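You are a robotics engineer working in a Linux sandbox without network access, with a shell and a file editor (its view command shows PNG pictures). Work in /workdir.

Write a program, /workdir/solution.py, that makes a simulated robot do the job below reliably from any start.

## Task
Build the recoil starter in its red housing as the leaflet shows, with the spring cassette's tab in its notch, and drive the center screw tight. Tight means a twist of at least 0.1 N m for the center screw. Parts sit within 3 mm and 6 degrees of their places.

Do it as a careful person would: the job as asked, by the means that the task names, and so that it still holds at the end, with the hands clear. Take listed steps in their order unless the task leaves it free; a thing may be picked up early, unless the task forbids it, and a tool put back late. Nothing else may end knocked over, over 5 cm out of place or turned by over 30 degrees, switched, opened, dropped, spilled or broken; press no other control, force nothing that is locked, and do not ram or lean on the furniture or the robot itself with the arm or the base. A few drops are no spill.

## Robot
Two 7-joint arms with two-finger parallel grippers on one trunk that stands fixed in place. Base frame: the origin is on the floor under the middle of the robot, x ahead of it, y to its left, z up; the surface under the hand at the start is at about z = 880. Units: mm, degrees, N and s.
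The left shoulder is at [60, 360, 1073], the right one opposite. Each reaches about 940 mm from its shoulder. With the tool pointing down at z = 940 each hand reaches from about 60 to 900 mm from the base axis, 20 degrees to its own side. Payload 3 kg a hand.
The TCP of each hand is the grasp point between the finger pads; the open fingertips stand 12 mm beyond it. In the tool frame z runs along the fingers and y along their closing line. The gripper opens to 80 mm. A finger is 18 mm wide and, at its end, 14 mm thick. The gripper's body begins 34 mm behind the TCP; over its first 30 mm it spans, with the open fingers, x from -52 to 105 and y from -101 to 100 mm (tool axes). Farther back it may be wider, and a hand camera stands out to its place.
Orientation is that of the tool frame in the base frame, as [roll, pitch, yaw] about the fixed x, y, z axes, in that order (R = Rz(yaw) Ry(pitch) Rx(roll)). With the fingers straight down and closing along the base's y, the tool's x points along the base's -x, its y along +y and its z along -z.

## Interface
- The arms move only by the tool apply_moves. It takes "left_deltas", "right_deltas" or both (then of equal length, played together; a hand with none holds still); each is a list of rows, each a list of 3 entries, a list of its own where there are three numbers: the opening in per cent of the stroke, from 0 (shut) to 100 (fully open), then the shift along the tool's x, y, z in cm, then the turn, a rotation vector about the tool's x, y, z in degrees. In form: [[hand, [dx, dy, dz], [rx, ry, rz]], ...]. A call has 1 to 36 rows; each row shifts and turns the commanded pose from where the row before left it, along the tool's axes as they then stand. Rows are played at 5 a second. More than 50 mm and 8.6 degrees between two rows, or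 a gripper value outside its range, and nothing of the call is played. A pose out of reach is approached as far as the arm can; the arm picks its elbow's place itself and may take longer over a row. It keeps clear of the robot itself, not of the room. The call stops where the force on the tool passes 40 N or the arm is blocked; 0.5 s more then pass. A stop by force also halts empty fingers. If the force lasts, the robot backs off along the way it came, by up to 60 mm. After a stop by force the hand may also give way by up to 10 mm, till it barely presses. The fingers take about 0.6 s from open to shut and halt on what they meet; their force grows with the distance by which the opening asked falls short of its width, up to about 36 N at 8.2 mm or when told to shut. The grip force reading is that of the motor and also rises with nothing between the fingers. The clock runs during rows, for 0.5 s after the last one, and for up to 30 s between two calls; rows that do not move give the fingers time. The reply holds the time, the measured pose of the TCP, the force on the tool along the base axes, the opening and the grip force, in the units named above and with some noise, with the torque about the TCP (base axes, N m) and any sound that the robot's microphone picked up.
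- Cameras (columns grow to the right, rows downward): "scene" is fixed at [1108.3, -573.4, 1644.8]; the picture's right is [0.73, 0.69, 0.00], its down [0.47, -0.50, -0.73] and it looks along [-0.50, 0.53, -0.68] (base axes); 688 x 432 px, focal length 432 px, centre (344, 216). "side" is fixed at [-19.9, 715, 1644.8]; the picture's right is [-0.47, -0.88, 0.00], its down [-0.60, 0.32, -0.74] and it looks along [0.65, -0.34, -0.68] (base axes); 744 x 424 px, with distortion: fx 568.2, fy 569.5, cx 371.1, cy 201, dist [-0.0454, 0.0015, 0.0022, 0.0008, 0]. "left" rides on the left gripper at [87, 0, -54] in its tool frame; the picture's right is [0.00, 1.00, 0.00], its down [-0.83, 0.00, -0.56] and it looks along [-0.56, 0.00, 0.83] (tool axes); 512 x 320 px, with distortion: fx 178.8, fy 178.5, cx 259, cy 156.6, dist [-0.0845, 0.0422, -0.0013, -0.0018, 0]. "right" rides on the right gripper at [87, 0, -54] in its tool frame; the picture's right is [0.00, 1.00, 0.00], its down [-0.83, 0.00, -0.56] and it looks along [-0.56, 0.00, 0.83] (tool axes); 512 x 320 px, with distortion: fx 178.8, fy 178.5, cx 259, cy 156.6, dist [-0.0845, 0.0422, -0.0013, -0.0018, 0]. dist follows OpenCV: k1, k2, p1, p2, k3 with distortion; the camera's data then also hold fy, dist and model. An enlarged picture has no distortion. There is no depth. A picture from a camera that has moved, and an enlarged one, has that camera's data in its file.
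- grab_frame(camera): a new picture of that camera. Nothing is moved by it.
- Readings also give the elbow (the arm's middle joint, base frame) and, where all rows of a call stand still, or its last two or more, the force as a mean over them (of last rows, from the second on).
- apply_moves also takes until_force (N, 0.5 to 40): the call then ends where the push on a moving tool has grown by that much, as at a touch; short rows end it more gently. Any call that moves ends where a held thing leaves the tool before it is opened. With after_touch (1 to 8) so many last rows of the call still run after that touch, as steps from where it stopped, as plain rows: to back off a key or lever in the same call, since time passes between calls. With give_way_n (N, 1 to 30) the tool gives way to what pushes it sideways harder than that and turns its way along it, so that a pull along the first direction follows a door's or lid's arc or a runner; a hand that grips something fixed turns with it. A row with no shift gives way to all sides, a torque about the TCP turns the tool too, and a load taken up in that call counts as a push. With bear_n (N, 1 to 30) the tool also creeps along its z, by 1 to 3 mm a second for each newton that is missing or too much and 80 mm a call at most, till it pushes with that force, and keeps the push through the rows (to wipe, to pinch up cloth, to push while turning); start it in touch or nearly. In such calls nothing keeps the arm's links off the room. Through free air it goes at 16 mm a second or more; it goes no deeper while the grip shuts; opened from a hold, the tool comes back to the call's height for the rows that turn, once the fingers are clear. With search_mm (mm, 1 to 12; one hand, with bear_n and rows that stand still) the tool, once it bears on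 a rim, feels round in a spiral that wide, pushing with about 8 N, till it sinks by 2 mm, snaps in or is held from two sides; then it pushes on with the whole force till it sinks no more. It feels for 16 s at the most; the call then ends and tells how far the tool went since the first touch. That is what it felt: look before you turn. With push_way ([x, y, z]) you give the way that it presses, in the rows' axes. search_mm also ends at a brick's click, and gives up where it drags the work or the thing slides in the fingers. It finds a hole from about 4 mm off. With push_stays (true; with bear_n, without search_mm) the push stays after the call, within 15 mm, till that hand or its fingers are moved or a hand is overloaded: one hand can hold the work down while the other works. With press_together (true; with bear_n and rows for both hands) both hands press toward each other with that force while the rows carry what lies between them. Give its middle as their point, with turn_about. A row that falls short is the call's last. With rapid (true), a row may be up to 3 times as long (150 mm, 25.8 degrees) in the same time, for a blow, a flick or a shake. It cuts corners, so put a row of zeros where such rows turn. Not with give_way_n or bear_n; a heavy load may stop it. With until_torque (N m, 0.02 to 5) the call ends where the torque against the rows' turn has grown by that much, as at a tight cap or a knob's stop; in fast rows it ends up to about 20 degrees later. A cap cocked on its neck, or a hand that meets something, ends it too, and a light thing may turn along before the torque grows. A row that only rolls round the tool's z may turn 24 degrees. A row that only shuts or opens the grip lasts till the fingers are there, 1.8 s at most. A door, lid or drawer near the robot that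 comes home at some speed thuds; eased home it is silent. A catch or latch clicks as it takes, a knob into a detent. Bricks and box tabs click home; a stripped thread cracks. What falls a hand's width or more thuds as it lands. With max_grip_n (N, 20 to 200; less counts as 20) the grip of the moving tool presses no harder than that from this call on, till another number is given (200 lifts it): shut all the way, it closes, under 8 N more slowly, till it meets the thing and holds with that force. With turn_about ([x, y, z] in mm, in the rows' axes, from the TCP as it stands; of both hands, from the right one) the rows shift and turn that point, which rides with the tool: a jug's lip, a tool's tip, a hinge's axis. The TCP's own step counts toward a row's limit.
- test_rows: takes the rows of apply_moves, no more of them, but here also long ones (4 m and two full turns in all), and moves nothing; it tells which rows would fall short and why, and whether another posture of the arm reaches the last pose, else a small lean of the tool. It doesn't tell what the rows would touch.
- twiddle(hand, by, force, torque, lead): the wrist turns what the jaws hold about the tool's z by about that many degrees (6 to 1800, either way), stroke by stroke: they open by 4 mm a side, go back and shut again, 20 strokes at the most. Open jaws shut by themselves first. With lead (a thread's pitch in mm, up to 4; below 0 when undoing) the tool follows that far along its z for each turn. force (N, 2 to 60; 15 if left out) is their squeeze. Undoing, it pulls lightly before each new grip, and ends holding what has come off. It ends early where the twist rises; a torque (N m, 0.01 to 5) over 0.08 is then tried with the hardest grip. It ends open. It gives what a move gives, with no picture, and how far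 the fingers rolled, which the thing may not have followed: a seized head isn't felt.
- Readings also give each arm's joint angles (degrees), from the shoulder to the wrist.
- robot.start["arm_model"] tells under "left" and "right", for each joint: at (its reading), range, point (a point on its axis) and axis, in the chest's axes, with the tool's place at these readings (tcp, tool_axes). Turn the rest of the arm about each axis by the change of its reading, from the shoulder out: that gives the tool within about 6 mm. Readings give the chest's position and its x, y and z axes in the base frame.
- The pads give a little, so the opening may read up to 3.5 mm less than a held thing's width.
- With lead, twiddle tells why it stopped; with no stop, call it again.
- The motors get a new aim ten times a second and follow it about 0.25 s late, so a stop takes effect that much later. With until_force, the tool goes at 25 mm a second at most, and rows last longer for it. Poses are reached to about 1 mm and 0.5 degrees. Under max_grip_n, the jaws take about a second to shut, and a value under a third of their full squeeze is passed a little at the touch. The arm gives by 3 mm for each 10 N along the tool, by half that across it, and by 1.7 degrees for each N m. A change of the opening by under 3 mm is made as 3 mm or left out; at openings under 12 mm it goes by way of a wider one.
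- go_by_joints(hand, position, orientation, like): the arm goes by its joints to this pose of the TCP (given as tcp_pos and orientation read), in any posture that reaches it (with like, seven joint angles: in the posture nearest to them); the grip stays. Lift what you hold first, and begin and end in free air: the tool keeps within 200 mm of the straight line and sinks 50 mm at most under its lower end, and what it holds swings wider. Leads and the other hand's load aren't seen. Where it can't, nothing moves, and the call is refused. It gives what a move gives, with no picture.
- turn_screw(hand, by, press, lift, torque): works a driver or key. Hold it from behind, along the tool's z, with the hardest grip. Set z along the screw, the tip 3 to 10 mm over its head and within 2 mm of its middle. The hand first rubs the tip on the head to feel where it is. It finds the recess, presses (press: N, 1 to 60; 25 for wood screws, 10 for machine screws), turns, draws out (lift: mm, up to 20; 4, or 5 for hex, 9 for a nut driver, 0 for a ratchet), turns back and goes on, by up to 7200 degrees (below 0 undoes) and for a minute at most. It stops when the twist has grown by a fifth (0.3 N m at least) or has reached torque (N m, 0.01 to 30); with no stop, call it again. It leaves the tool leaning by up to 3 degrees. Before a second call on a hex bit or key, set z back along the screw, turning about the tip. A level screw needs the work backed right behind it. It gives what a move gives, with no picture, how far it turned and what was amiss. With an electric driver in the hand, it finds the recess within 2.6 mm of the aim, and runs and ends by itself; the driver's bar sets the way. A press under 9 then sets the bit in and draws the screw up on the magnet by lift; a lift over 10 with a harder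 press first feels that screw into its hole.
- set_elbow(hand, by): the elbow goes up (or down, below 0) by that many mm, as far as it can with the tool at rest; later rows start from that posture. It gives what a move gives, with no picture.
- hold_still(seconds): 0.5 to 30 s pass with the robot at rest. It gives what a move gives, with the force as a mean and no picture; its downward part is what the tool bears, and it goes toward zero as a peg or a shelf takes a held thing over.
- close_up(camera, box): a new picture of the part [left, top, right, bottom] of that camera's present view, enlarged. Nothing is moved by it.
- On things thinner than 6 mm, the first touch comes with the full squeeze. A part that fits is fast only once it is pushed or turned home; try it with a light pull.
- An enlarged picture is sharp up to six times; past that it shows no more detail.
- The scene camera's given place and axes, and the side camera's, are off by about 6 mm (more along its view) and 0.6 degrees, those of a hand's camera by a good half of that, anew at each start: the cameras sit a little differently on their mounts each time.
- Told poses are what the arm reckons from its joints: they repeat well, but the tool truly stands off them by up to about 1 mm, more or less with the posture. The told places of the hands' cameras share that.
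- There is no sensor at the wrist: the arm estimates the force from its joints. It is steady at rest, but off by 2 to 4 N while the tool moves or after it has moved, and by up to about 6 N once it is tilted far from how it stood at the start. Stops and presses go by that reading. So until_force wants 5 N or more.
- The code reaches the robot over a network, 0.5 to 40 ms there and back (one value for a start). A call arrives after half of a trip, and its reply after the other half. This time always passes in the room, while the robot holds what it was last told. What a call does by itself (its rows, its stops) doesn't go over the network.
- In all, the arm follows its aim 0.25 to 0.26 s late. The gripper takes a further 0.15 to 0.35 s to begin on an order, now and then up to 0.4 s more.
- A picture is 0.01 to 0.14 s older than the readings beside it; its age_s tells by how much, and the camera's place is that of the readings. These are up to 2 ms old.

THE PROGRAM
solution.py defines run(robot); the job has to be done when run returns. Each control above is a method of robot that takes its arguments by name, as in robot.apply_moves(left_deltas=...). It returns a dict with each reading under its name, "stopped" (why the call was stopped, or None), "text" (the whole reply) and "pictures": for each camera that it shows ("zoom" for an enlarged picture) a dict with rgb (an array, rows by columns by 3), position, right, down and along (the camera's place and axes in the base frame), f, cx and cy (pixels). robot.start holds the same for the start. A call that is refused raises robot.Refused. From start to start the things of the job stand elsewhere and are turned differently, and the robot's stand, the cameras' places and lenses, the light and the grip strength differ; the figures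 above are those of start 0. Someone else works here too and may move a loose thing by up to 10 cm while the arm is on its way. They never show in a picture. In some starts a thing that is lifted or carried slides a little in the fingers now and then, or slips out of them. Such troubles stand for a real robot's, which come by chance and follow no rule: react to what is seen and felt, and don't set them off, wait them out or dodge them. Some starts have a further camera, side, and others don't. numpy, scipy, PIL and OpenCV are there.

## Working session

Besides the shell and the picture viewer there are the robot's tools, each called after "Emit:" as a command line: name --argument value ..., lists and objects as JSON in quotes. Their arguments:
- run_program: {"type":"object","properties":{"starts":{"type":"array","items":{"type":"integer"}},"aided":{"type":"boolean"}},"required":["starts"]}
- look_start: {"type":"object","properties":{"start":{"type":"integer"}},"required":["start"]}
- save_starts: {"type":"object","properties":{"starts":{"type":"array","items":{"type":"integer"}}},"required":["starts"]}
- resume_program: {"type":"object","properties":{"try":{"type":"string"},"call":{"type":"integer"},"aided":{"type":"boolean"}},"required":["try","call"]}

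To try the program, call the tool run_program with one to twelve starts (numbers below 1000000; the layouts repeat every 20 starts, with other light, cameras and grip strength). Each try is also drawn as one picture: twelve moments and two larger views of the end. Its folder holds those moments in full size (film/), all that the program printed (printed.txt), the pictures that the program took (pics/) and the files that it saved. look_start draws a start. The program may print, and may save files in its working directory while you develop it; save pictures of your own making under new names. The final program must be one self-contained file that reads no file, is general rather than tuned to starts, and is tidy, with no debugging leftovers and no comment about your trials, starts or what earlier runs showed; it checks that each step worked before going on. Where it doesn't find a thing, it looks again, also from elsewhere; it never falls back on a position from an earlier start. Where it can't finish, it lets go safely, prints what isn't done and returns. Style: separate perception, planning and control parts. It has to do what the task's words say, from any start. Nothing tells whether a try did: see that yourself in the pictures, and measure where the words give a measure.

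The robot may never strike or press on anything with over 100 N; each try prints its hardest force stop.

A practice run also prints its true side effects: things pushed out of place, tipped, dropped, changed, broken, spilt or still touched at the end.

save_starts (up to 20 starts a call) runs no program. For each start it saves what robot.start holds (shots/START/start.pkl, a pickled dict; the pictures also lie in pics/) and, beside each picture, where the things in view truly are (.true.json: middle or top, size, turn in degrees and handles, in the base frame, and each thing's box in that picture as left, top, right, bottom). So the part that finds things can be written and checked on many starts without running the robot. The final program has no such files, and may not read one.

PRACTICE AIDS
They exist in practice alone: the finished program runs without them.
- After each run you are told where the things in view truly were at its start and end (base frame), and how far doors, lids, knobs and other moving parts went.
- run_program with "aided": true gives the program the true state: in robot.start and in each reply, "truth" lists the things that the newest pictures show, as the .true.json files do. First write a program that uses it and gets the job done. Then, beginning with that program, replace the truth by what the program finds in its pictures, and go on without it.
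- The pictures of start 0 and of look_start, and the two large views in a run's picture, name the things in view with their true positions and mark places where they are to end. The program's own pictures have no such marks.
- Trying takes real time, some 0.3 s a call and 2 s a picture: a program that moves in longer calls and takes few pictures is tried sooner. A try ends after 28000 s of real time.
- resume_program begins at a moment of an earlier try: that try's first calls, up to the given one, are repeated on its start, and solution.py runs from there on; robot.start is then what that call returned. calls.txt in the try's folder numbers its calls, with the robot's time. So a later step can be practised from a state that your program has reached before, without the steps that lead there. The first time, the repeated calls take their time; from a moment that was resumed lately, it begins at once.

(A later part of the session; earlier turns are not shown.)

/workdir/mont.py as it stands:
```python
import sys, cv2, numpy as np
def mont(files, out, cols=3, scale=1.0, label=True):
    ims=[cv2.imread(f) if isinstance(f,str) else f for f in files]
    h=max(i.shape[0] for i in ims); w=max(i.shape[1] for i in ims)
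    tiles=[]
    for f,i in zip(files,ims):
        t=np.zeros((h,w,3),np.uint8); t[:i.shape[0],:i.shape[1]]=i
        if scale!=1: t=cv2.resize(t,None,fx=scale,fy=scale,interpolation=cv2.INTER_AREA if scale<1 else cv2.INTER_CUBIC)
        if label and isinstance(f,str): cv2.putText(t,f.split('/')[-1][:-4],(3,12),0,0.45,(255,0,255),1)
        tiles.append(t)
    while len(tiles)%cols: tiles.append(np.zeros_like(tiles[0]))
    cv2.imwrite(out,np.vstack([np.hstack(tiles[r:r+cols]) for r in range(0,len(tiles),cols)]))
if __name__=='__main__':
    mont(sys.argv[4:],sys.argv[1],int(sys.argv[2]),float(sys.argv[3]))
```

Emit:
run_program --starts '[0]' --aided true

```text
start 0: the program ran to its end; ended at 59 s after 58 calls; force stops 0; side effects: none; picture: runs/005_start0/film.png
truly, at the start (base frame, mm): spring cassette middle [785.0, 268.0, 894.0], turned -35.0 degrees; rope reel middle [768.0, 162.0, 902.0], turned -70.0 degrees; starter pawl middle [772.0, -172.0, 902.0], turned -90.0 degrees; starter pawl middle [772.0, -220.0, 902.0], turned -90.0 degrees; friction collar middle [838.0, -210.0, 894.0], turned -90.0 degrees; friction plate middle [840.0, -300.0, 894.0], turned -90.0 degrees; cross screwdriver middle [694.0, -248.0, 904.0], turned -90.0 degrees; starter housing middle [777.0, -1.0, 915.0], turned -90.0 degrees; starter job board middle [768.0, -20.0, 903.0], turned -90.0 degrees
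truly, at the end (base frame, mm): spring cassette middle [785.0, 268.0, 894.0], turned -35.0 degrees; rope reel middle [768.0, 162.0, 902.0], turned -70.0 degrees; starter pawl middle [772.0, -172.0, 902.0], turned -90.0 degrees; starter pawl middle [772.0, -220.0, 902.0], turned -90.0 degrees; friction collar middle [838.0, -210.0, 894.0], turned -90.0 degrees; friction plate middle [840.0, -300.0, 894.0], turned -90.0 degrees; center screw middle [768.0, -270.0, 902.0], turned -90.0 degrees; starter housing middle [777.0, -1.0, 915.0], turned -90.0 degrees; starter job board middle [768.0, -20.0, 903.0], turned -90.0 degrees; tire inflator pressure dial middle [922.0, 5.0, 940.0], turned to 0.0 degrees (shut 0.0, open 120.0); tire inflator start button middle [929.0, -50.0, 928.0], slid to -0.0 (shut 0.0, open 4.0); tire inflator middle [988.0, -50.0, 961.0], turned -90.0 degrees; cross screwdriver middle [694.0, -248.0, 904.0], turned -90.0 degrees; tire inflator air chuck middle [990.0, -130.0, 1022.0], turned -90.0 degrees; tire inflator hose middle [991.0, -254.0, 942.0]; tire inflator cord middle [1117.0, -37.0, 935.0]
truly, parts that move: tire inflator pressure dial turns from 0 (shut) to 120 (open) degrees: 0 at the start, 0 to 0 on the way, 0 at the end; tire inflator start button slides from 0 (shut) to 4 (open) mm: -0 at the start, -0 to -0 on the way, -0 at the end; locks drawer slides from 0 (shut) to 352 (open) mm: 0 at the start, 0 to 0 on the way, 0 at the end
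.7, 0.1, -154.7] [0.3, 0.5, -1.1] [-0.01, -0.04, 0.04] 36.3 None
2 [0, 0, 0.2] [769.5, -24.0, 956.9] [-179.7, 0.1, -154.7] [-0.1, 1.3, 0.3] [-0.14, -0.06, 0.1] 37.3 None
5 [0, 0, -0.2] [769.3, -24.2, 960.7] [-179.7, 0.1, -154.7] [0.0, 0.4, -1.9] [-0.1, -0.11, 0.0] 38.8 None
5 [0, 0, -0.2] [769.2, -24.1, 964.4] [-179.7, 0.1, -154.7] [-0.4, 0.2, -1.2] [-0.08, 0.05, -0.04] 40.3 None
5 [0, 0, -0.2] [769.2, -24.2, 968.7] [-179.7, 0.1, -154.7] [-0.7, 0.5, -1.7] [-0.16, 0.01, -0.01] 41.8 None
5 [0, 0, -0.2] [769.2, -24.5, 973.1] [-179.7, 0.1, -154.7] [-0.6, 0.8, -0.6] [-0.18, 0.02, -0.01] 43.3 None
5 [0, 0, -0.2] [769.6, -24.1, 977.1] [-179.7, 0.1, -154.7] [-0.1, 0.4, -1.6] [-0.06, 0.05, 0.03] 44.9 None
5 [0, 0, -0.2] [769.8, -24.1, 980.4] [-179.7, 0.1, -154.7] [0.2, 0.1, -1.0] [-0.06, 0.03, 0.03] 46.4 None
2 [0, 0, 0.2] [769.9, -24.2, 976.8] [-179.7, 0.1, -154.7] [0.9, 0.1, 0.2] [-0.05, 0.12, 0.1] 47.3 None
2 [0, 0, 0.2] [769.6, -24.2, 972.8] [-179.7, 0.1, -154.7] [0.1, 0.7, 0.4] [-0.09, 0.04, 0.15] 48.2 None
2 [0, 0, 0.2] [769.8, -24.0, 969.3] [-179.7, 0.1, -154.7] [-0.2, 0.3, 0.1] [-0.09, 0.0, 0.12] 49.1 None
2 [0, 0, 0.2] [769.9, -24.0, 965.3] [-179.7, 0.1, -154.7] [0.8, -0.3, -0.6] [-0.08, 0.16, 0.1] 50.0 None
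2 [0, 0, 0.2] [769.9, -24.0, 960.8] [-179.7, 0.1, -154.7] [0.6, 0.6, 0.6] [-0.08, 0.08, 0.1] 51.0 None
2 [0, 0, 0.2] [769.5, -24.1, 956.6] [-179.7, 0.1, -154.7] [0.6, 1.4, 0.8] [-0.18, 0.1, 0.11] 51.9 None
10 [0, 0, -0.1] [769.6, -24.2, 966.9] [-179.7, 0.1, -154.7] [0.1, 1.2, -1.0] [-0.15, -0.02, -0.01] 54.4 None
10 [0, 0, -0.1] [769.5, -24.5, 976.4] [-179.7, 0.1, -154.7] [-0.1, -0.1, -1.4] [0.03, -0.06, 0.01] 56.9 None
10 [0, 0, -0.1] [769.1, -23.7, 986.6] [-179.7, 0.1, -154.7] [0.0, 0.2, -1.7] [0.05, -0.09, -0.05] 59.5 None
time_s: 59.5
left_tcp_pos: [567.2, 137.3, 1185.5]
left_orientation: [-180.0, -0.1, 179.9]
left_force: [0.7, 0.2, 0.0]
left_moment: [0.08, 0.01, -0.11]
left_opening: 80.1
left_finger_force: 0.0
left_joint angles: [18.7, -1.6, 4.9, 103.5, 0.2, 78.1, 23.4]
left_elbow: [127.0, 329.9, 1390.9]
right_tcp_pos: [769.1, -23.7, 986.6]
right_orientation: [-179.7, 0.1, -154.7]
right_force: [0.0, 0.2, -1.7]
right_moment: [0.05, -0.09, -0.05]
right_opening: 80.1
right_finger_force: 0.0
right_joint angles: [22.4, 53.9, 6.2, 48.3, -5.5, 77.9, 1.9]
right_elbow: [337.1, -236.0, 1192.9]
right joints allow a turn about the tool's z of: [120.0, -220.0]
chest position: [-0.1, -0.1, 1073.0]
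chest axes: [[1.0, 0.0, 0.0], [0.0, 1.0, 0.0], [0.0, 0.0, 1.0]]
```

```bash
cd /workdir; R=$(ls -d runs/* | tail -1); head -62 $R/printed.txt
```

```text
right go [ 768.  -20. 1050.] err [-1.6 -0.7 -0.9] [ 0.2  0.1 -0.2] F [-1.0, 1.2, -1.7] J [22.9, 60.1, 9.4, 28.0, -8.0, 92.2, 2.5] None []
right go [768. -20. 980.] err [1.  0.5 0.7] [-0.3 -0.3  0.3] F [0.0, 0.0, -0.5] J [22.7, 54.8, 6.3, 47.5, -5.6, 77.8, 2.2] None []
1 [0, 0, 0] [769.1, -19.5, 980.6] [-179.7, 0.1, -154.7] [0.3, 0.2, -0.7] [-0.01, 0.2, 0.11] 4.9 None
1 [0, 0, 0] [769.1, -19.5, 980.6] [-179.7, 0.1, -154.7] [0.3, 0.1, -0.6] [0.01, 0.17, 0.11] 5.6 None
1 [0, 0, 0] [769.1, -19.5, 980.6] [-179.7, 0.1, -154.7] [0.3, -0.1, -0.6] [0.03, 0.15, 0.1] 6.3 None
1 [0, 0, 0] [769.1, -19.5, 980.6] [-179.7, 0.1, -154.7] [0.3, 0.3, -0.7] [-0.03, 0.17, 0.1] 7.1 None
1 [0, 0, 0] [769.1, -19.5, 980.6] [-179.7, 0.1, -154.7] [0.4, 0.2, -0.5] [-0.02, 0.18, 0.12] 7.8 None
1 [0, 0, 0] [769.1, -19.5, 980.6] [-179.7, 0.1, -154.7] [0.4, 0.1, -0.7] [0.0, 0.18, 0.1] 8.5 None
hold [769.1, -19.5, 980.6] [-179.7, 0.1, -154.7]
hold [769.1, -19.5, 980.6] [-179.7, 0.1, -154.7]
hold [769.1, -19.5, 980.6] [-179.7, 0.1, -154.7]
1 [0.02, 0, 0] [769.1, -19.5, 980.6] [-179.7, 0.1, -154.7] [0.3, 0.3, -0.7] [-0.03, 0.17, 0.1] 13.8 None
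1 [0.02, 0, 0] [769.1, -19.5, 980.6] [-179.7, 0.1, -154.7] [0.3, 0.2, -0.8] [0.01, 0.18, 0.11] 14.5 None
1 [0.02, 0, 0] [769.1, -19.5, 980.6] [-179.7, 0.1, -154.7] [0.2, 0.1, -0.7] [-0.02, 0.17, 0.11] 15.2 None
1 [0.02, 0, 0] [769.1, -19.5, 980.6] [-179.7, 0.1, -154.7] [0.5, 0.2, -0.6] [-0.01, 0.19, 0.11] 15.9 None
1 [0.02, 0, 0] [769.1, -19.5, 980.6] [-179.7, 0.1, -154.7] [0.5, 0.2, -0.7] [0.0, 0.18, 0.12] 16.6 None
1 [0.02, 0, 0] [768.4, -20.4, 980.6] [-179.7, 0.1, -154.7] [0.4, -0.1, -1.2] [0.02, 0.18, 0.11] 17.4 None
1 [0.02, 0, 0] [768.4, -20.4, 980.7] [-179.7, 0.1, -154.7] [0.4, -0.2, -1.1] [0.04, 0.21, 0.11] 18.1 None
1 [0.02, 0, 0] [768.4, -20.4, 980.7] [-179.7, 0.1, -154.7] [0.4, -0.3, -0.7] [0.04, 0.2, 0.08] 18.8 None
1 [0.02, 0, 0] [768.4, -20.4, 980.7] [-179.7, 0.1, -154.7] [0.6, -0.1, -0.9] [0.02, 0.22, 0.09] 19.5 None
1 [0.02, 0, 0] [768.4, -20.4, 980.7] [-179.7, 0.1, -154.7] [0.3, -0.3, -0.8] [0.04, 0.18, 0.1] 20.2 None
1 [0, 0.02, 0] [768.4, -20.4, 980.7] [-179.7, 0.1, -154.7] [0.4, -0.1, -0.8] [0.02, 0.21, 0.1] 21.0 None
1 [0, 0.02, 0] [767.7, -19.5, 980.5] [-179.7, 0.1, -154.7] [0.6, -0.1, -0.7] [0.06, 0.2, 0.05] 21.7 None
1 [0, 0.02, 0] [767.7, -19.6, 980.5] [-179.7, 0.1, -154.7] [0.6, -0.1, -0.6] [0.06, 0.2, 0.05] 22.4 None
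1 [0, 0.02, 0] [767.7, -19.6, 980.5] [-179.7, 0.1, -154.7] [0.5, -0.2, -0.4] [0.07, 0.19, 0.08] 23.1 None
1 [0, 0.02, 0] [767.7, -19.6, 980.5] [-179.7, 0.1, -154.7] [0.4, -0.1, -0.7] [0.07, 0.21, 0.06] 23.8 None
1 [0, 0.02, 0] [767.7, -19.6, 980.5] [-179.7, 0.1, -154.7] [0.5, 0.0, -0.7] [0.05, 0.2, 0.07] 24.6 None
1 [0, 0.02, 0] [766.9, -18.7, 980.5] [-179.7, 0.1, -154.7] [0.9, -0.6, -1.4] [0.07, 0.24, 0.06] 25.3 None
1 [0, 0.02, 0] [766.9, -18.8, 980.6] [-179.7, 0.1, -154.7] [0.9, -0.7, -1.3] [0.1, 0.22, 0.05] 26.0 None
1 [0, 0.02, 0] [766.9, -18.8, 980.6] [-179.7, 0.1, -154.7] [0.9, -0.6, -1.6] [0.09, 0.24, 0.06] 26.7 None
1 [0, 0.02, 0] [766.9, -18.8, 980.6] [-179.7, 0.1, -154.7] [1.1, -0.6, -1.2] [0.08, 0.24, 0.07] 27.4 None
1 [0, -0.1, 0] [767.9, -19.9, 980.7] [-179.7, 0.1, -154.7] [0.6, -0.7, -1.3] [0.0, 0.23, 0.02] 28.1 None
1 [0, -0.1, 0] [767.8, -19.8, 980.6] [-179.7, 0.1, -154.7] [0.7, -0.4, -1.2] [-0.01, 0.25, 0.03] 28.9 None
1 [0, -0.1, 0] [767.7, -21.1, 980.5] [-179.7, 0.1, -154.7] [0.3, -0.1, -0.8] [-0.04, 0.23, 0.0] 29.6 None
1 [0, -0.1, 0] [768.8, -22.0, 981.2] [-179.7, 0.1, -154.7] [-0.3, 0.1, -1.0] [-0.07, 0.13, -0.04] 30.3 None
1 [0, -0.1, 0] [768.8, -23.5, 980.8] [-179.7, 0.1, -154.7] [-0.1, 0.5, -0.6] [-0.13, 0.19, -0.04] 31.0 None
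1 [0, -0.1, 0] [769.5, -24.3, 981.0] [-179.7, 0.1, -154.7] [0.3, 0.1, -1.0] [-0.09, 0.22, -0.05] 31.8 None
2 [0, 0, 0.2] [769.5, -24.2, 976.9] [-179.7, 0.1, -154.7] [0.4, -0.2, 0.2] [-0.05, 0.09, 0.02] 32.7 None
2 [0, 0, 0.2] [769.5, -24.1, 972.3] [-179.7, 0.1, -154.7] [0.2, -0.7, -0.2] [0.0, 0.09, -0.04] 33.6 None
2 [0, 0, 0.2] [769.5, -23.9, 968.9] [-179.7, 0.1, -154.7] [0.5, -0.4, -0.6] [-0.04, 0.08, 0.07] 34.5 None
2 [0, 0, 0.2] [769.4, -24.1, 964.9] [-179.7, 0.1, -154.7] [0.1, -0.2, -0.7] [0.03, -0.01, 0.07] 35.4 None
2 [0, 0, 0.2] [769.2, -23.9, 960.3] [-179.7, 0.1, -154.7] [0.3, 0.5, -1.1] [-0.01, -0.04, 0.04] 36.3 None
2 [0, 0, 0.2] [769.5, -24.0, 956.9] [-179.7, 0.1, -154.7] [-0.1, 1.3, 0.3] [-0.14, -0.06, 0.1] 37.3 None
5 [0, 0, -0.2] [769.3, -24.2, 960.7] [-179.7, 0.1, -154.7] [0.0, 0.4, -1.9] [-0.1, -0.11, 0.0] 38.8 None
5 [0, 0, -0.2] [769.2, -24.1, 964.4] [-179.7, 0.1, -154.7] [-0.4, 0.2, -1.2] [-0.08, 0.05, -0.04] 40.3 None
5 [0, 0, -0.2] [769.2, -24.2, 968.7] [-179.7, 0.1, -154.7] [-0.7, 0.5, -1.7] [-0.16, 0.01, -0.01] 41.8 None
5 [0, 0, -0.2] [769.2, -24.5, 973.1] [-179.7, 0.1, -154.7] [-0.6, 0.8, -0.6] [-0.18, 0.02, -0.01] 43.3 None
5 [0, 0, -0.2] [769.6, -24.1, 977.1] [-179.7, 0.1, -154.7] [-0.1, 0.4, -1.6] [-0.06, 0.05, 0.03] 44.9 None
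5 [0, 0, -0.2] [769.8, -24.1, 980.4] [-179.7, 0.1, -154.7] [0.2, 0.1, -1.0] [-0.06, 0.03, 0.03] 46.4 None
2 [0, 0, 0.2] [769.9, -24.2, 976.8] [-179.7, 0.1, -154.7] [0.9, 0.1, 0.2] [-0.05, 0.12, 0.1] 47.3 None
2 [0, 0, 0.2] [769.6, -24.2, 972.8] [-179.7, 0.1, -154.7] [0.1, 0.7, 0.4] [-0.09, 0.04, 0.15] 48.2 None
2 [0, 0, 0.2] [769.8, -24.0, 969.3] [-179.7, 0.1, -154.7] [-0.2, 0.3, 0.1] [-0.09, 0.0, 0.12] 49.1 None
2 [0, 0, 0.2] [769.9, -24.0, 965.3] [-179.7, 0.1, -154.7] [0.8, -0.3, -0.6] [-0.08, 0.16, 0.1] 50.0 None
2 [0, 0, 0.2] [769.9, -24.0, 960.8] [-179.7, 0.1, -154.7] [0.6, 0.6, 0.6] [-0.08, 0.08, 0.1] 51.0 None
2 [0, 0, 0.2] [769.5, -24.1, 956.6] [-179.7, 0.1, -154.7] [0.6, 1.4, 0.8] [-0.18, 0.1, 0.11] 51.9 None
10 [0, 0, -0.1] [769.6, -24.2, 966.9] [-179.7, 0.1, -154.7] [0.1, 1.2, -1.0] [-0.15, -0.02, -0.01] 54.4 None
10 [0, 0, -0.1] [769.5, -24.5, 976.4] [-179.7, 0.1, -154.7] [-0.1, -0.1, -1.4] [0.03, -0.06, 0.01] 56.9 None
10 [0, 0, -0.1] [769.1, -23.7, 986.6] [-179.7, 0.1, -154.7] [0.0, 0.2, -1.7] [0.05, -0.09, -0.05] 59.5 None
time_s: 59.5
left_tcp_pos: [567.2, 137.3, 1185.5]
left_orientation: [-180.0, -0.1, 179.9]
left_force: [0.7, 0.2, 0.0]
```

View /workdir/pics/a.png

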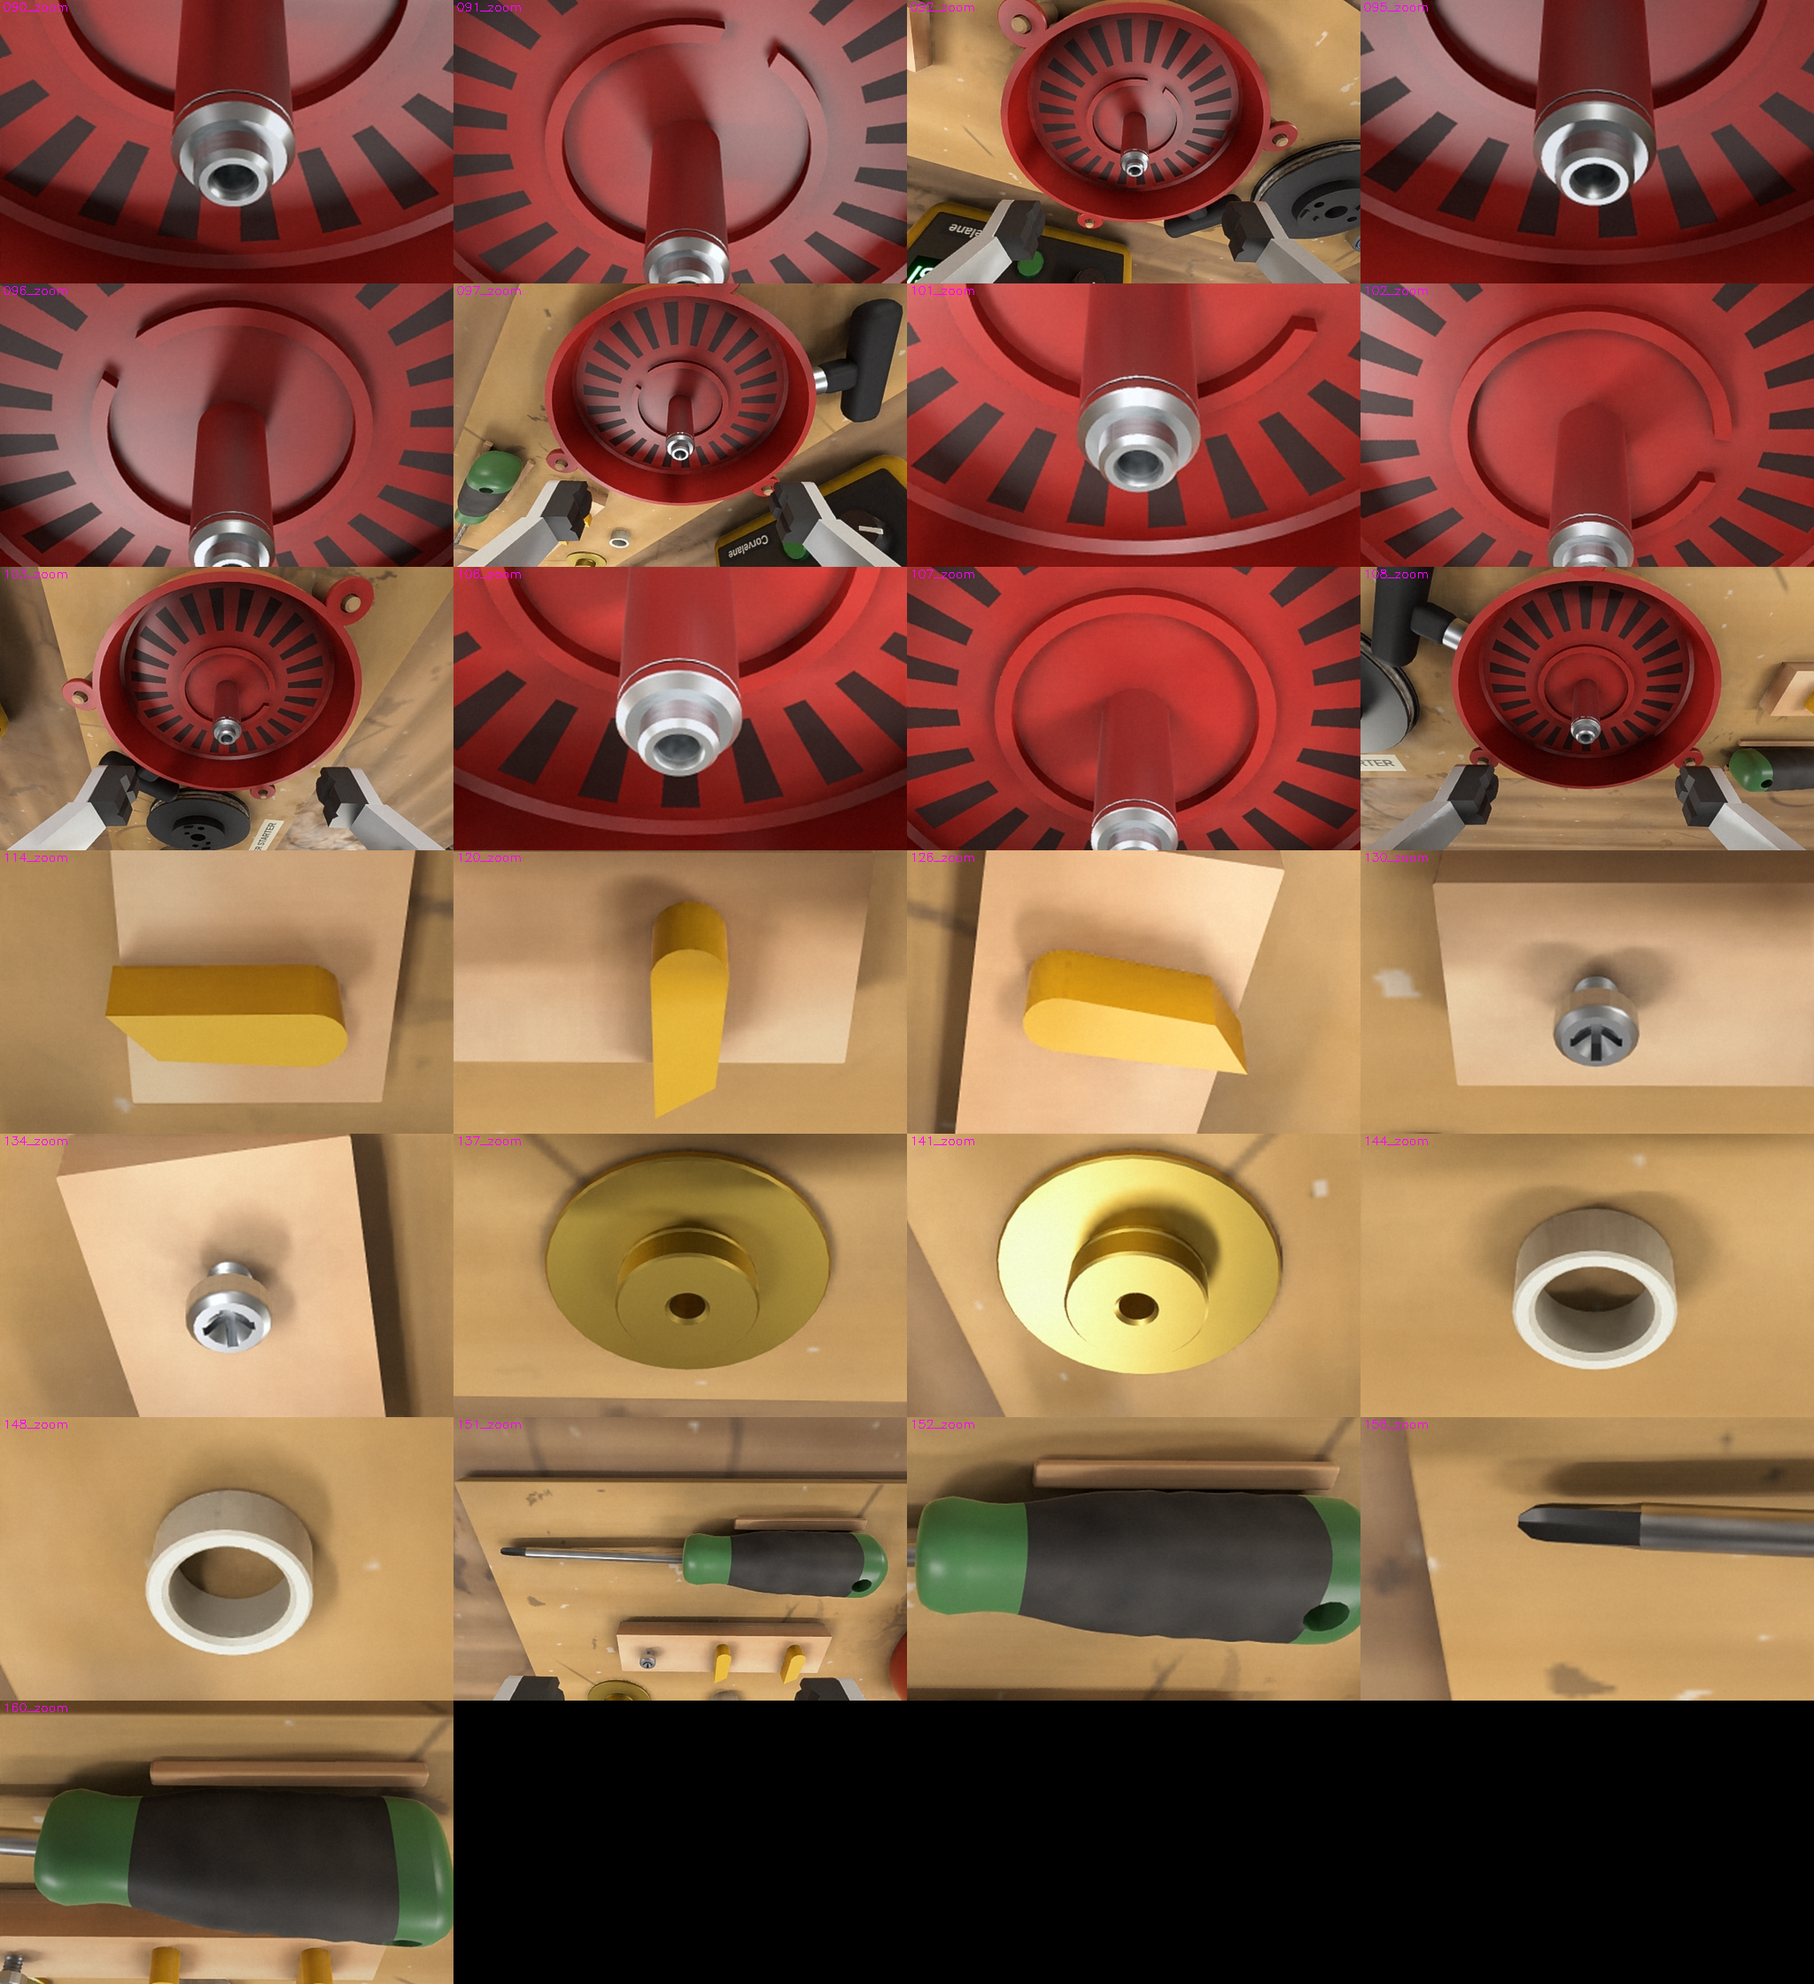

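```bash
cd /workdir; python3 - <<'EOF'
import pickle, numpy as np
from scipy.spatial.transform import Rotation as Rot
L=pickle.load(open('runs/004_start0/log.pkl','rb'))
print(L[0]['read'])
for h in ('left','right'):
    M=[]
    for e in L:
        if e['hand']!=h: continue
        r=e['read'] if h+'_tcp_pos' in e['read'] else e['last']
        R=Rot.from_euler('xyz',r[h+'_orientation'],degrees=True).as_matrix(); c=e['pic']
        M.append(np.r_[R.T@(c['position']-r[h+'_tcp_pos']),R.T@c['right'],R.T@c['along']])
    print(np.mean(M,0).round(4),np.std(M,0).round(4))
for i in range(20):
    s=pickle.load(open(f'shots/{i}/start.pkl','rb'))
    out=[]
    for h in ('left','right'):
        c=s['pictures'][h];R=Rot.from_euler('xyz',s[h+'_orientation'],degrees=True).as_matrix()
        out.append(f"{(R.T@(c['position']-s[h+'_tcp_pos'])).round(1)} {(R.T@c['along']).round(3)} {c['rgb'].shape[:2]} f{c['f']} {c['cx']} {c['cy']} {c.get('dist')}")
    print(i,out[0]); print('  ',out[1][:60])
EOF
python3 mont.py pics/a.png 5 0.8 shots/{?,??}/pics/000_right.png
```

```text
{'stopped': None, 'text': '5.51 times; it has an f, cx and cy of its own', '5.51 times; it has an f, cx and cy of its own': '', 'truth': [{'name': 'spring cassette', 'centre': [785.0, 268.0, 894.0], 'size': [56.0, 66.0, 10.0], 'yaw': -35.0, 'tilt': 0, 'foot_top_z': [889.0, 899.0]}, {'name': 'rope reel', 'centre': [768.0, 162.0, 902.0], 'size': [116.0, 116.0, 26.0], 'yaw': -70.0, 'tilt': 0, 'foot_top_z': [889.0, 915.0]}, {'name': 'starter pawl', 'centre': [772.0, -172.0, 902.0], 'size': [9.0, 30.0, 17.0], 'yaw': -90.0, 'tilt': 0, 'foot_top_z': [894.0, 911.0]}, {'name': 'starter pawl', 'centre': [772.0, -220.0, 902.0], 'size': [9.0, 30.0, 17.0], 'yaw': -90.0, 'tilt': 0, 'foot_top_z': [894.0, 911.0]}, {'name': 'friction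 collar', 'centre': [838.0, -210.0, 894.0], 'size': [23.0, 23.0, 10.0], 'yaw': -90.0, 'tilt': 0, 'foot_top_z': [889.0, 899.0]}, {'name': 'friction plate', 'centre': [840.0, -300.0, 894.0], 'size': [54.0, 54.0, 11.0], 'yaw': -90.0, 'tilt': 0, 'foot_top_z': [889.0, 900.0]}, {'name': 'starter housing', 'centre': [777.0, -1.0, 915.0], 'size': [200.0, 169.0, 52.0], 'yaw': -90.0, 'tilt': 0, 'foot_top_z': [889.0, 941.0]}, {'name': 'cross screwdriver', 'centre': [694.0, -248.0, 904.0], 'size': [204.0, 34.0, 31.0], 'yaw': -90.0, 'tilt': 0, 'foot_top_z': [889.0, 920.0], 'handles': [[694.0, -191.0, 904.0]]}, {'name': 'starter job board', 'centre': [768.0, -20.0, 903.0], 'size': [690.0, 224.0, 47.0], 'yaw': -90.0, 'tilt': 0, 'foot_top_z': [880.0, 927.0]}, {'name': 'locks drawer', 'centre': [579.0, 0.0, 670.0], 'handles': [[374.0, 0.0, 688.0]], 'moves': 'slides', 'axis': [-1.0, 0.0, 0.0], 'now': 0.0, 'shut_open': [0.0, 352.0]}, {'name': 'measuring drawer', 'centre': [579.0, 480.0, 670.0], 'handles': [[374.0, 480.0, 688.0]], 'moves': 'slides', 'axis': [-1.0, 0.0, 0.0], 'now': 0.0, 'shut_open': [0.0, 352.0]}]}
[ 8.62311e+01 -4.27800e-01 -5.40732e+01  2.00000e-04  1.00000e+00
 -3.00000e-04 -5.62900e-01  4.00000e-04  8.26600e-01] [3.592e-01 2.907e-01 1.247e-01 3.000e-04 0.000e+00 7.000e-04 6.000e-04
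 7.000e-04 4.000e-04]
[ 8.64369e+01 -4.43400e-01 -5.34541e+01 -2.00000e-04  1.00000e+00
 -0.00000e+00 -5.62800e-01 -1.00000e-04  8.26600e-01] [6.000e-01 4.244e-01 1.328e-01 4.000e-04 0.000e+00 7.000e-04 5.000e-04
 7.000e-04 3.000e-04]
0 [ 85.9  -0.5 -54. ] [-0.564 -0.     0.826] (320, 512) f178.8 259.0 156.6 [-0.0845  0.0422 -0.0013 -0.0018  0.    ]
   [ 86.3  -0.6 -53.5] [-0.563  0.     0.826] (320, 512) f178.8
1 [ 86.9  -1.  -54.2] [-0.563  0.002  0.826] (320, 512) f178.8 259.0 156.6 [-0.0845  0.0422 -0.0013 -0.0018  0.    ]
   [ 87.1  -1.  -53.5] [-0.562  0.002  0.827] (320, 512) f178.8
2 [ 87.1   0.2 -54. ] [-0.564 -0.     0.826] (320, 512) f178.8 259.0 156.6 [-0.0845  0.0422 -0.0013 -0.0018  0.    ]
   [ 87.5   0.5 -53.4] [-0.564 -0.     0.826] (320, 512) f178.8
3 [ 87.3  -0.1 -53.9] [-0.562  0.     0.827] (320, 512) f178.8 259.0 156.6 [-0.0845  0.0422 -0.0013 -0.0018  0.    ]
   [ 87.9   0.4 -53.2] [-0.563 -0.     0.827] (320, 512) f178.8
4 [ 86.9   0.7 -54. ] [-0.564 -0.001  0.826] (320, 512) f178.8 259.0 156.6 [-0.0845  0.0422 -0.0013 -0.0018  0.    ]
   [ 86.7   1.2 -53.4] [-0.563 -0.002  0.826] (320, 512) f178.8
5 [ 87.3   0.2 -53.9] [-0.562 -0.001  0.827] (320, 512) f178.8 259.0 156.6 [-0.0845  0.0422 -0.0013 -0.0018  0.    ]
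   [ 87.7   0.8 -53.2] [-0.561 -0.001  0.828] (320, 512) f178.8
6 [ 85.9   0.2 -53.9] [-0.563  0.     0.826] (320, 512) f178.8 259.0 156.6 [-0.0845  0.0422 -0.0013 -0.0018  0.    ]
   [ 85.4   0.3 -53.2] [-0.563  0.     0.826] (320, 512) f178.8
7 [ 87.4  -0.1 -54.1] [-0.562  0.001  0.827] (320, 512) f178.8 259.0 156.6 [-0.0845  0.0422 -0.0013 -0.0018  0.    ]
   [ 87.5  -0.1 -53.4] [-0.562  0.001  0.827] (320, 512) f178.8
8 [ 87.6  -0.1 -54.1] [-0.563 -0.001  0.826] (320, 512) f178.8 259.0 156.6 [-0.0845  0.0422 -0.0013 -0.0018  0.    ]
   [ 87.4  -0.3 -53.5] [-0.563  0.001  0.826] (320, 512) f178.8
9 [ 86.1   0.  -53.9] [-0.561 -0.     0.828] (320, 512) f178.8 259.0 156.6 [-0.0845  0.0422 -0.0013 -0.0018  0.    ]
   [ 85.8  -0.5 -53.4] [-0.562 -0.     0.827] (320, 512) f178.8
10 [ 86.8  -0.3 -54. ] [-0.562  0.     0.827] (320, 512) f178.8 259.0 156.6 [-0.0845  0.0422 -0.0013 -0.0018  0.    ]
   [ 86.8  -0.8 -53.4] [-0.563  0.002  0.826] (320, 512) f178.8
11 [ 87.3  -0.2 -53.8] [-0.562  0.001  0.827] (320, 512) f178.8 259.0 156.6 [-0.0845  0.0422 -0.0013 -0.0018  0.    ]
   [ 87.4  -0.4 -53.3] [-0.563  0.001  0.827] (320, 512) f178.8
12 [ 85.7  -0.2 -53.9] [-0.563 -0.001  0.826] (320, 512) f178.8 259.0 156.6 [-0.0845  0.0422 -0.0013 -0.0018  0.    ]
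   [ 85.4  -0.2 -53.5] [-0.563 -0.     0.826] (320, 512) f178.8
13 [ 86.2   0.5 -53.8] [-0.563 -0.001  0.827] (320, 512) f178.8 259.0 156.6 [-0.0845  0.0422 -0.0013 -0.0018  0.    ]
   [ 86.9   0.6 -52.3] [-0.563  0.     0.826] (320, 512) f178.8
14 [ 86.4  -0.8 -53.9] [-0.561  0.001  0.828] (320, 512) f178.8 259.0 156.6 [-0.0845  0.0422 -0.0013 -0.0018  0.    ]
   [ 86.3  -0.8 -53.6] [-0.561  0.001  0.828] (320, 512) f178.8
15 [ 87.    0.3 -53.9] [-0.562 -0.002  0.827] (320, 512) f178.8 259.0 156.6 [-0.0845  0.0422 -0.0013 -0.0018  0.    ]
   [ 87.6   0.5 -53.6] [-0.562 -0.001  0.827] (320, 512) f178.8
16 [ 87.3   0.1 -54. ] [-0.562 -0.     0.827] (320, 512) f178.8 259.0 156.6 [-0.0845  0.0422 -0.0013 -0.0018  0.    ]
   [ 87.6  -0.4 -53.7] [-0.562  0.001  0.827] (320, 512) f178.8
17 [ 85.9  -0.1 -54.1] [-0.562 -0.     0.827] (320, 512) f178.8 259.0 156.6 [-0.0845  0.0422 -0.0013 -0.0018  0.    ]
   [ 86.   -0.4 -53.2] [-0.563  0.001  0.826] (320, 512) f178.8
18 [ 87.2  -0.1 -54.3] [-0.563  0.001  0.827] (320, 512) f178.8 259.0 156.6 [-0.0845  0.0422 -0.0013 -0.0018  0.    ]
   [ 87.5  -0.1 -53.5] [-0.563  0.001  0.827] (320, 512) f178.8
19 [ 86.6   0.8 -54.2] [-0.563 -0.     0.826] (320, 512) f178.8 259.0 156.6 [-0.0845  0.0422 -0.0013 -0.0018  0.    ]
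   [ 86.3   0.8 -53.2] [-0.564 -0.001  0.826] (320, 512) f178.8
```

View /workdir/pics/a.png

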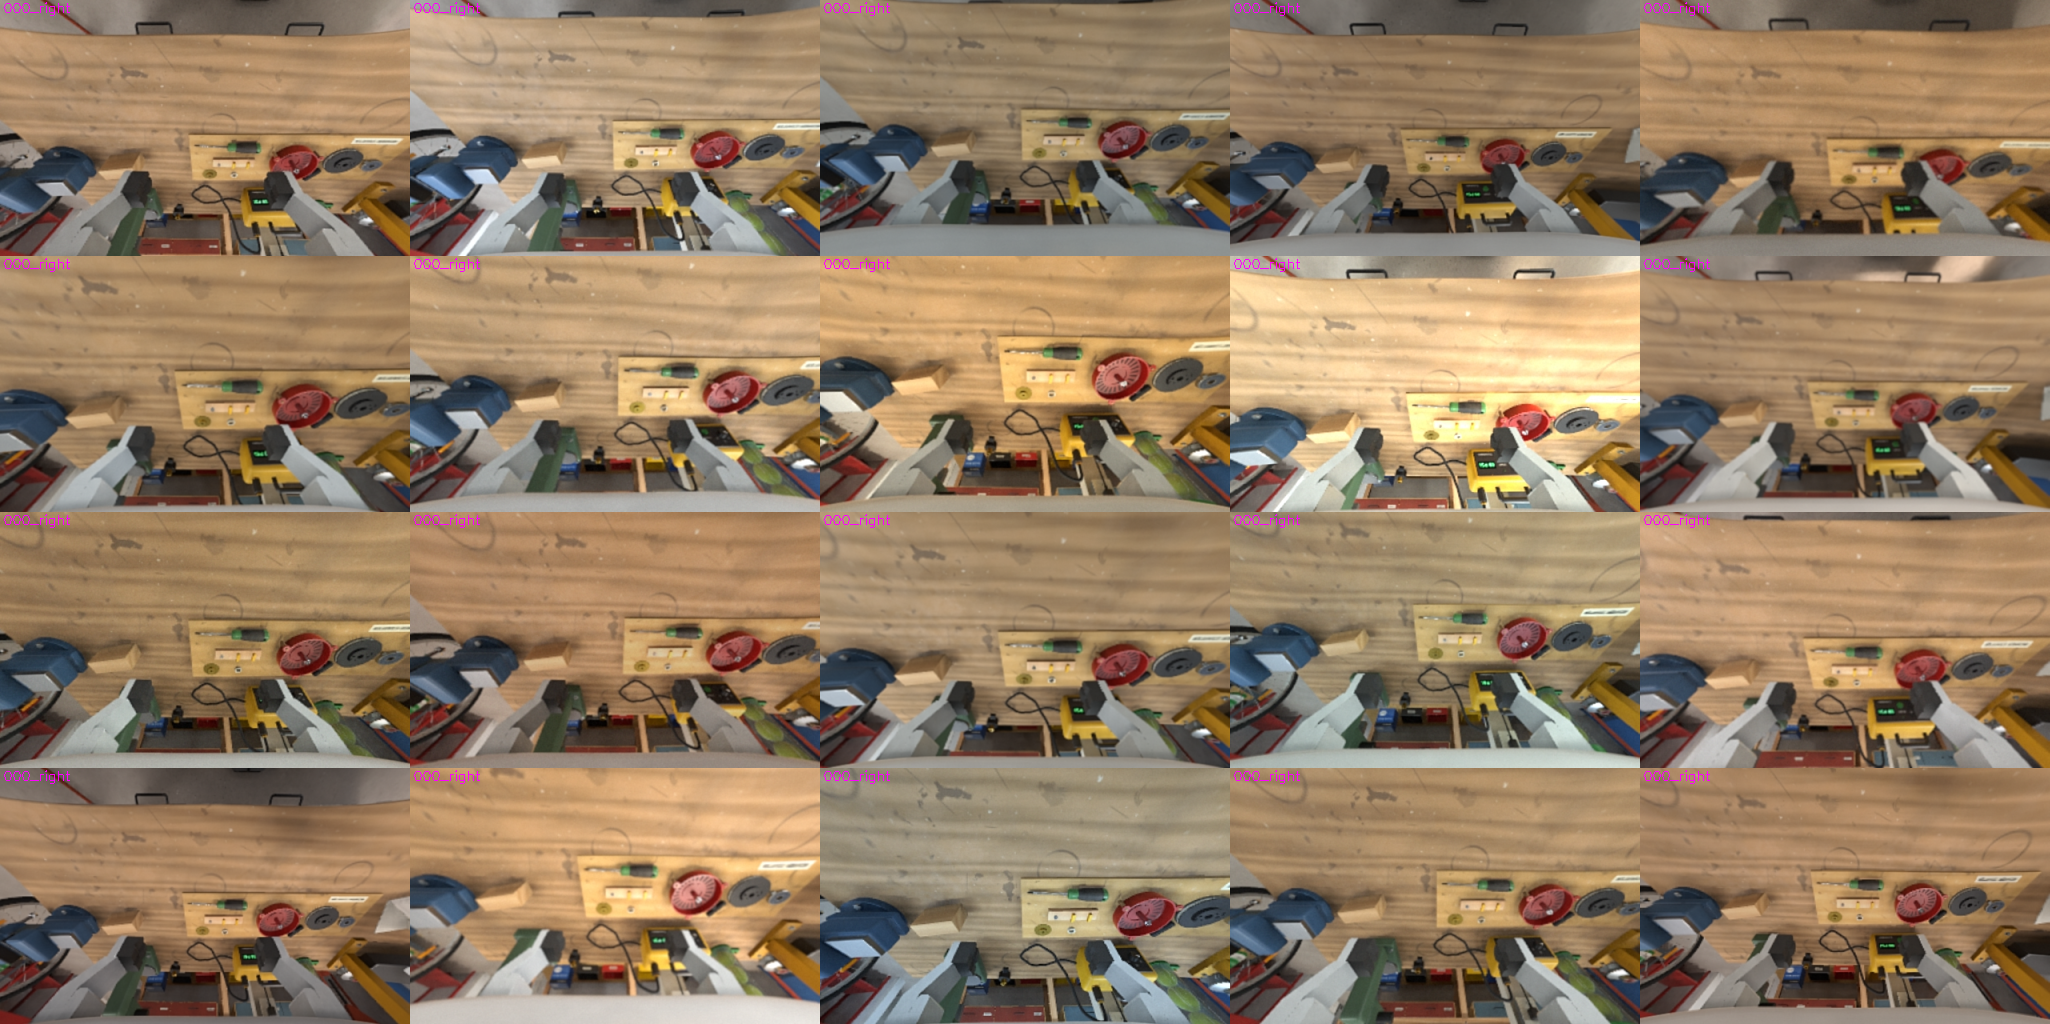

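```bash
cd /workdir; python3 - <<'EOF'
import pickle, numpy as np
from scipy.spatial.transform import Rotation as Rot
np.set_printoptions(suppress=True,linewidth=150)
L=pickle.load(open('runs/004_start0/log.pkl','rb'))
for h in ('left','right'):
    A=[];B=[]
    for e in L:
        if e['hand']!=h: continue
        r=e['last']
        R=Rot.from_euler('xyz',r[h+'_orientation'],degrees=True).as_matrix(); c=e['pic']
        A.append(np.c_[R,np.eye(3)]);B.append(c['position']-r[h+'_tcp_pos'])
    x=np.linalg.lstsq(np.vstack(A),np.concatenate(B),rcond=1e-2)[0]
    print(h,x.round(2), (np.array(A)@x-B).std(0).round(3))
    print((np.array(A)@x-B).round(1)[::2].T)
EOF
```

```text
left [ 86.59  -0.06 -53.22   0.46  -0.47   0.85] [0.093 0.181 0.121]
[[-0.  -0.  -0.  -0.   0.   0.1  0.1  0.  -0.1 -0.1 -0. ]
 [-0.1 -0.1 -0.1 -0.1  0.2  0.5  0.  -0.2 -0.2  0.1 -0.2]
 [ 0.   0.   0.   0.   0.1  0.3 -0.3  0.1 -0.  -0.  -0.2]]
right [ 86.62  -0.04 -26.77   0.48  -0.67  26.68] [0.119 0.215 0.134]
[[ 0.1  0.1  0.1  0.1  0.1 -0.  -0.   0.1 -0.2 -0.3  0.   0.1 -0.1 -0.1 -0.2  0.1]
 [-0.3 -0.2 -0.2 -0.2  0.1  0.5  0.5 -0.2 -0.  -0.   0.3  0.2 -0.   0.1 -0.1  0.2]
 [-0.  -0.  -0.  -0.  -0.1  0.2  0.2  0.   0.2  0.2  0.   0.2  0.1 -0.1 -0.1  0.1]]
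```

```bash
cd /workdir; cat > dev/geo.py <<'EOF'
import numpy as np, cv2, pickle, sys
from scipy.spatial.transform import Rotation as Rot
from scipy.optimize import least_squares
from scipy.ndimage import map_coordinates
sys.path.insert(0,'/workdir')
from mont import mont
np.set_printoptions(suppress=True, linewidth=170, precision=2)
MP = np.array([86.6, 0, -53.6]); a = np.arcsin(0.5628)
MA = np.array([[0, 1, 0], [-np.cos(a), 0, -np.sin(a)], [-np.sin(a), 0, np.cos(a)]]).T   # columns right, down, along in tool axes
class V:
    def __init__(s, e):
        c = e['pic']; s.e = e; s.hand = e['hand']; s.tag = e['tag']; s.rgb = c['rgb']
        s.f, s.cx, s.cy = c['f'], c['cx'], c['cy']
        A = np.c_[c['right'], c['down'], c['along']]; u, _, vt = np.linalg.svd(A); A = u @ vt
        s.R = A @ MA.T; s.p = c['position'] - s.R @ MP
        s.img = cv2.GaussianBlur(np.log(c['rgb'].astype(np.float32) + 25), (0, 0), 0.8)
        s.open = e['last'][s.hand + '_opening']
    def ptool(s, P, cal):
        A = Rot.from_rotvec(cal[3:6], degrees=True).as_matrix() @ MA
        d = (P - MP - cal[:3]) @ A
        return np.stack([s.cx + s.f * d[..., 0] / d[..., 2], s.cy + s.f * d[..., 1] / d[..., 2]], -1)
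    def proj(s, P, cal): return s.ptool((np.asarray(P, float) - s.p) @ s.R, cal)
    def cam(s, cal): return s.p + s.R @ (MP + cal[:3])
    def ray(s, uv, cal):
        A = Rot.from_rotvec(cal[3:6], degrees=True).as_matrix() @ MA
        return s.R @ A @ np.array([(uv[0] - s.cx) / s.f, (uv[1] - s.cy) / s.f, 1])
    def onz(s, uv, z, cal):
        d = s.ray(uv, cal); c = s.cam(cal); return c + d * (z - c[2]) / d[2]
    def sample(s, uv):
        sh = uv.shape[:-1]; m = uv.reshape(-1, sh[-1], 2).astype(np.float32) - 0.5
        return cv2.remap(s.img, m[..., 0], m[..., 1], cv2.INTER_LINEAR, borderMode=cv2.BORDER_REPLICATE).reshape(*sh, 3)
    def rect(s, c, z, half, cal, n=400):
        g = np.linspace(-half, half, n); Y, X = np.meshgrid(g, g)
        uv = s.proj(np.stack([c[0] - X, c[1] - Y, 0 * X + z], -1), cal).astype(np.float32) - 0.5
        return cv2.remap(s.rgb[..., ::-1], uv[..., 0], uv[..., 1], cv2.INTER_CUBIC)
    def search(s, uv, t, rng):
        t = t / np.linalg.norm(t, axis=1, keepdims=True); n = np.c_[-t[:, 1], t[:, 0]]
        k = np.arange(-rng - 1, rng + 1.01, .5)
        prof = sum(s.sample(uv[:, None] + k[None, :, None] * n[:, None] + j * t[:, None]) for j in (-1.5, 0, 1.5)) / 3
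        g = np.linalg.norm(prof[:, 2:] - prof[:, :-2], axis=2); k = k[1:-1]
        peak = (g[:, 1:-1] >= g[:, 2:]) & (g[:, 1:-1] > g[:, :-2])
        sc = g[:, 1:-1] * peak * np.exp(-.5 * (k[1:-1] / (rng * .8)) ** 2); i = sc.argmax(1) + 1; r = np.arange(len(uv))
        a, b, c = g[r, i - 1], g[r, i], g[r, i + 1]
        off = k[i] + .25 * (a - c) / np.minimum(a - 2 * b + c, -1e-9)
        ok = (sc.max(1) > .012) & (uv[:, 0] > 3) & (uv[:, 0] < 509) & (uv[:, 1] > 3) & (uv[:, 1] < 317)
        return uv + np.where(ok, off, 0)[:, None] * n, n, ok * np.minimum(1, b / .05)
def load(run): return [V(e) for e in pickle.load(open(f'/workdir/runs/{run}/log.pkl', 'rb'))]
def circle(c, r, z, n=60, a0=0, a1=360):
    t = np.radians(np.linspace(a0, a1, n, endpoint=False) + (a1 - a0) / n / 2)
    return np.c_[c[0] + r * np.cos(t), c[1] + r * np.sin(t), 0 * t + z], np.c_[-np.sin(t), np.cos(t), 0 * t]
def seg(a, b, n=10):
    a, b = np.array(a, float), np.array(b, float); k = np.linspace(.12, .88, n)[:, None]
    return a + k * (b - a), np.tile((b - a) / np.linalg.norm(b - a), (n, 1))
def cat(*e): return np.vstack([x[0] for x in e]), np.vstack([x[1] for x in e])
def fit(views, model, x0, ranges, prior=None, show=None):
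    """model(view, x) -> uv, uv of a step along the edge"""
    x = np.array(x0, float)
    for rng in ranges:
        obs = []
        for v in views:
            uv, u2 = model(v, x); obs.append(v.search(uv, u2 - uv, rng))
        def res(y):
            r = [((model(v, y)[0] - q) * n).sum(1) * w for v, (q, n, w) in zip(views, obs)]
            return np.concatenate(r + ([prior(y)] if prior else []))
        o = least_squares(res, x, loss='cauchy', f_scale=max(.4, rng / 5), max_nfev=15); x = o.x
    print('median residual px', np.median(np.abs(o.fun[o.fun != 0])).round(2))
    if show: mont([draw(v, model(v, x)[0]) for v in views], show, min(4, len(views)))
    return x
def draw(v, uv, k=1):
    im = cv2.resize(v.rgb[..., ::-1], None, fx=k, fy=k, interpolation=cv2.INTER_CUBIC).copy()
    for u in uv: cv2.circle(im, tuple(int(a) for a in np.clip((u * k - .5) * 16, -1e5, 1e5)), 12, (0, 255, 0), -1, cv2.LINE_AA, 4)
    return im
def world(v, PT, cal): P, T = PT; return v.proj(P, cal), v.proj(P + .1 * T, cal)
EOF
python3 - <<'EOF'
import sys; sys.path.insert(0,'dev')
from geo import *
L=load('004_start0'); z=np.zeros(6)
mont([v.rect([785,268],899,45,z,360) for v in L if v.tag=='cassette']+[v.rect([768,-20],941,10,z,360) for v in L if v.tag=='post'],'pics/a.png',4)
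EOF
```

```text
(no output)
```

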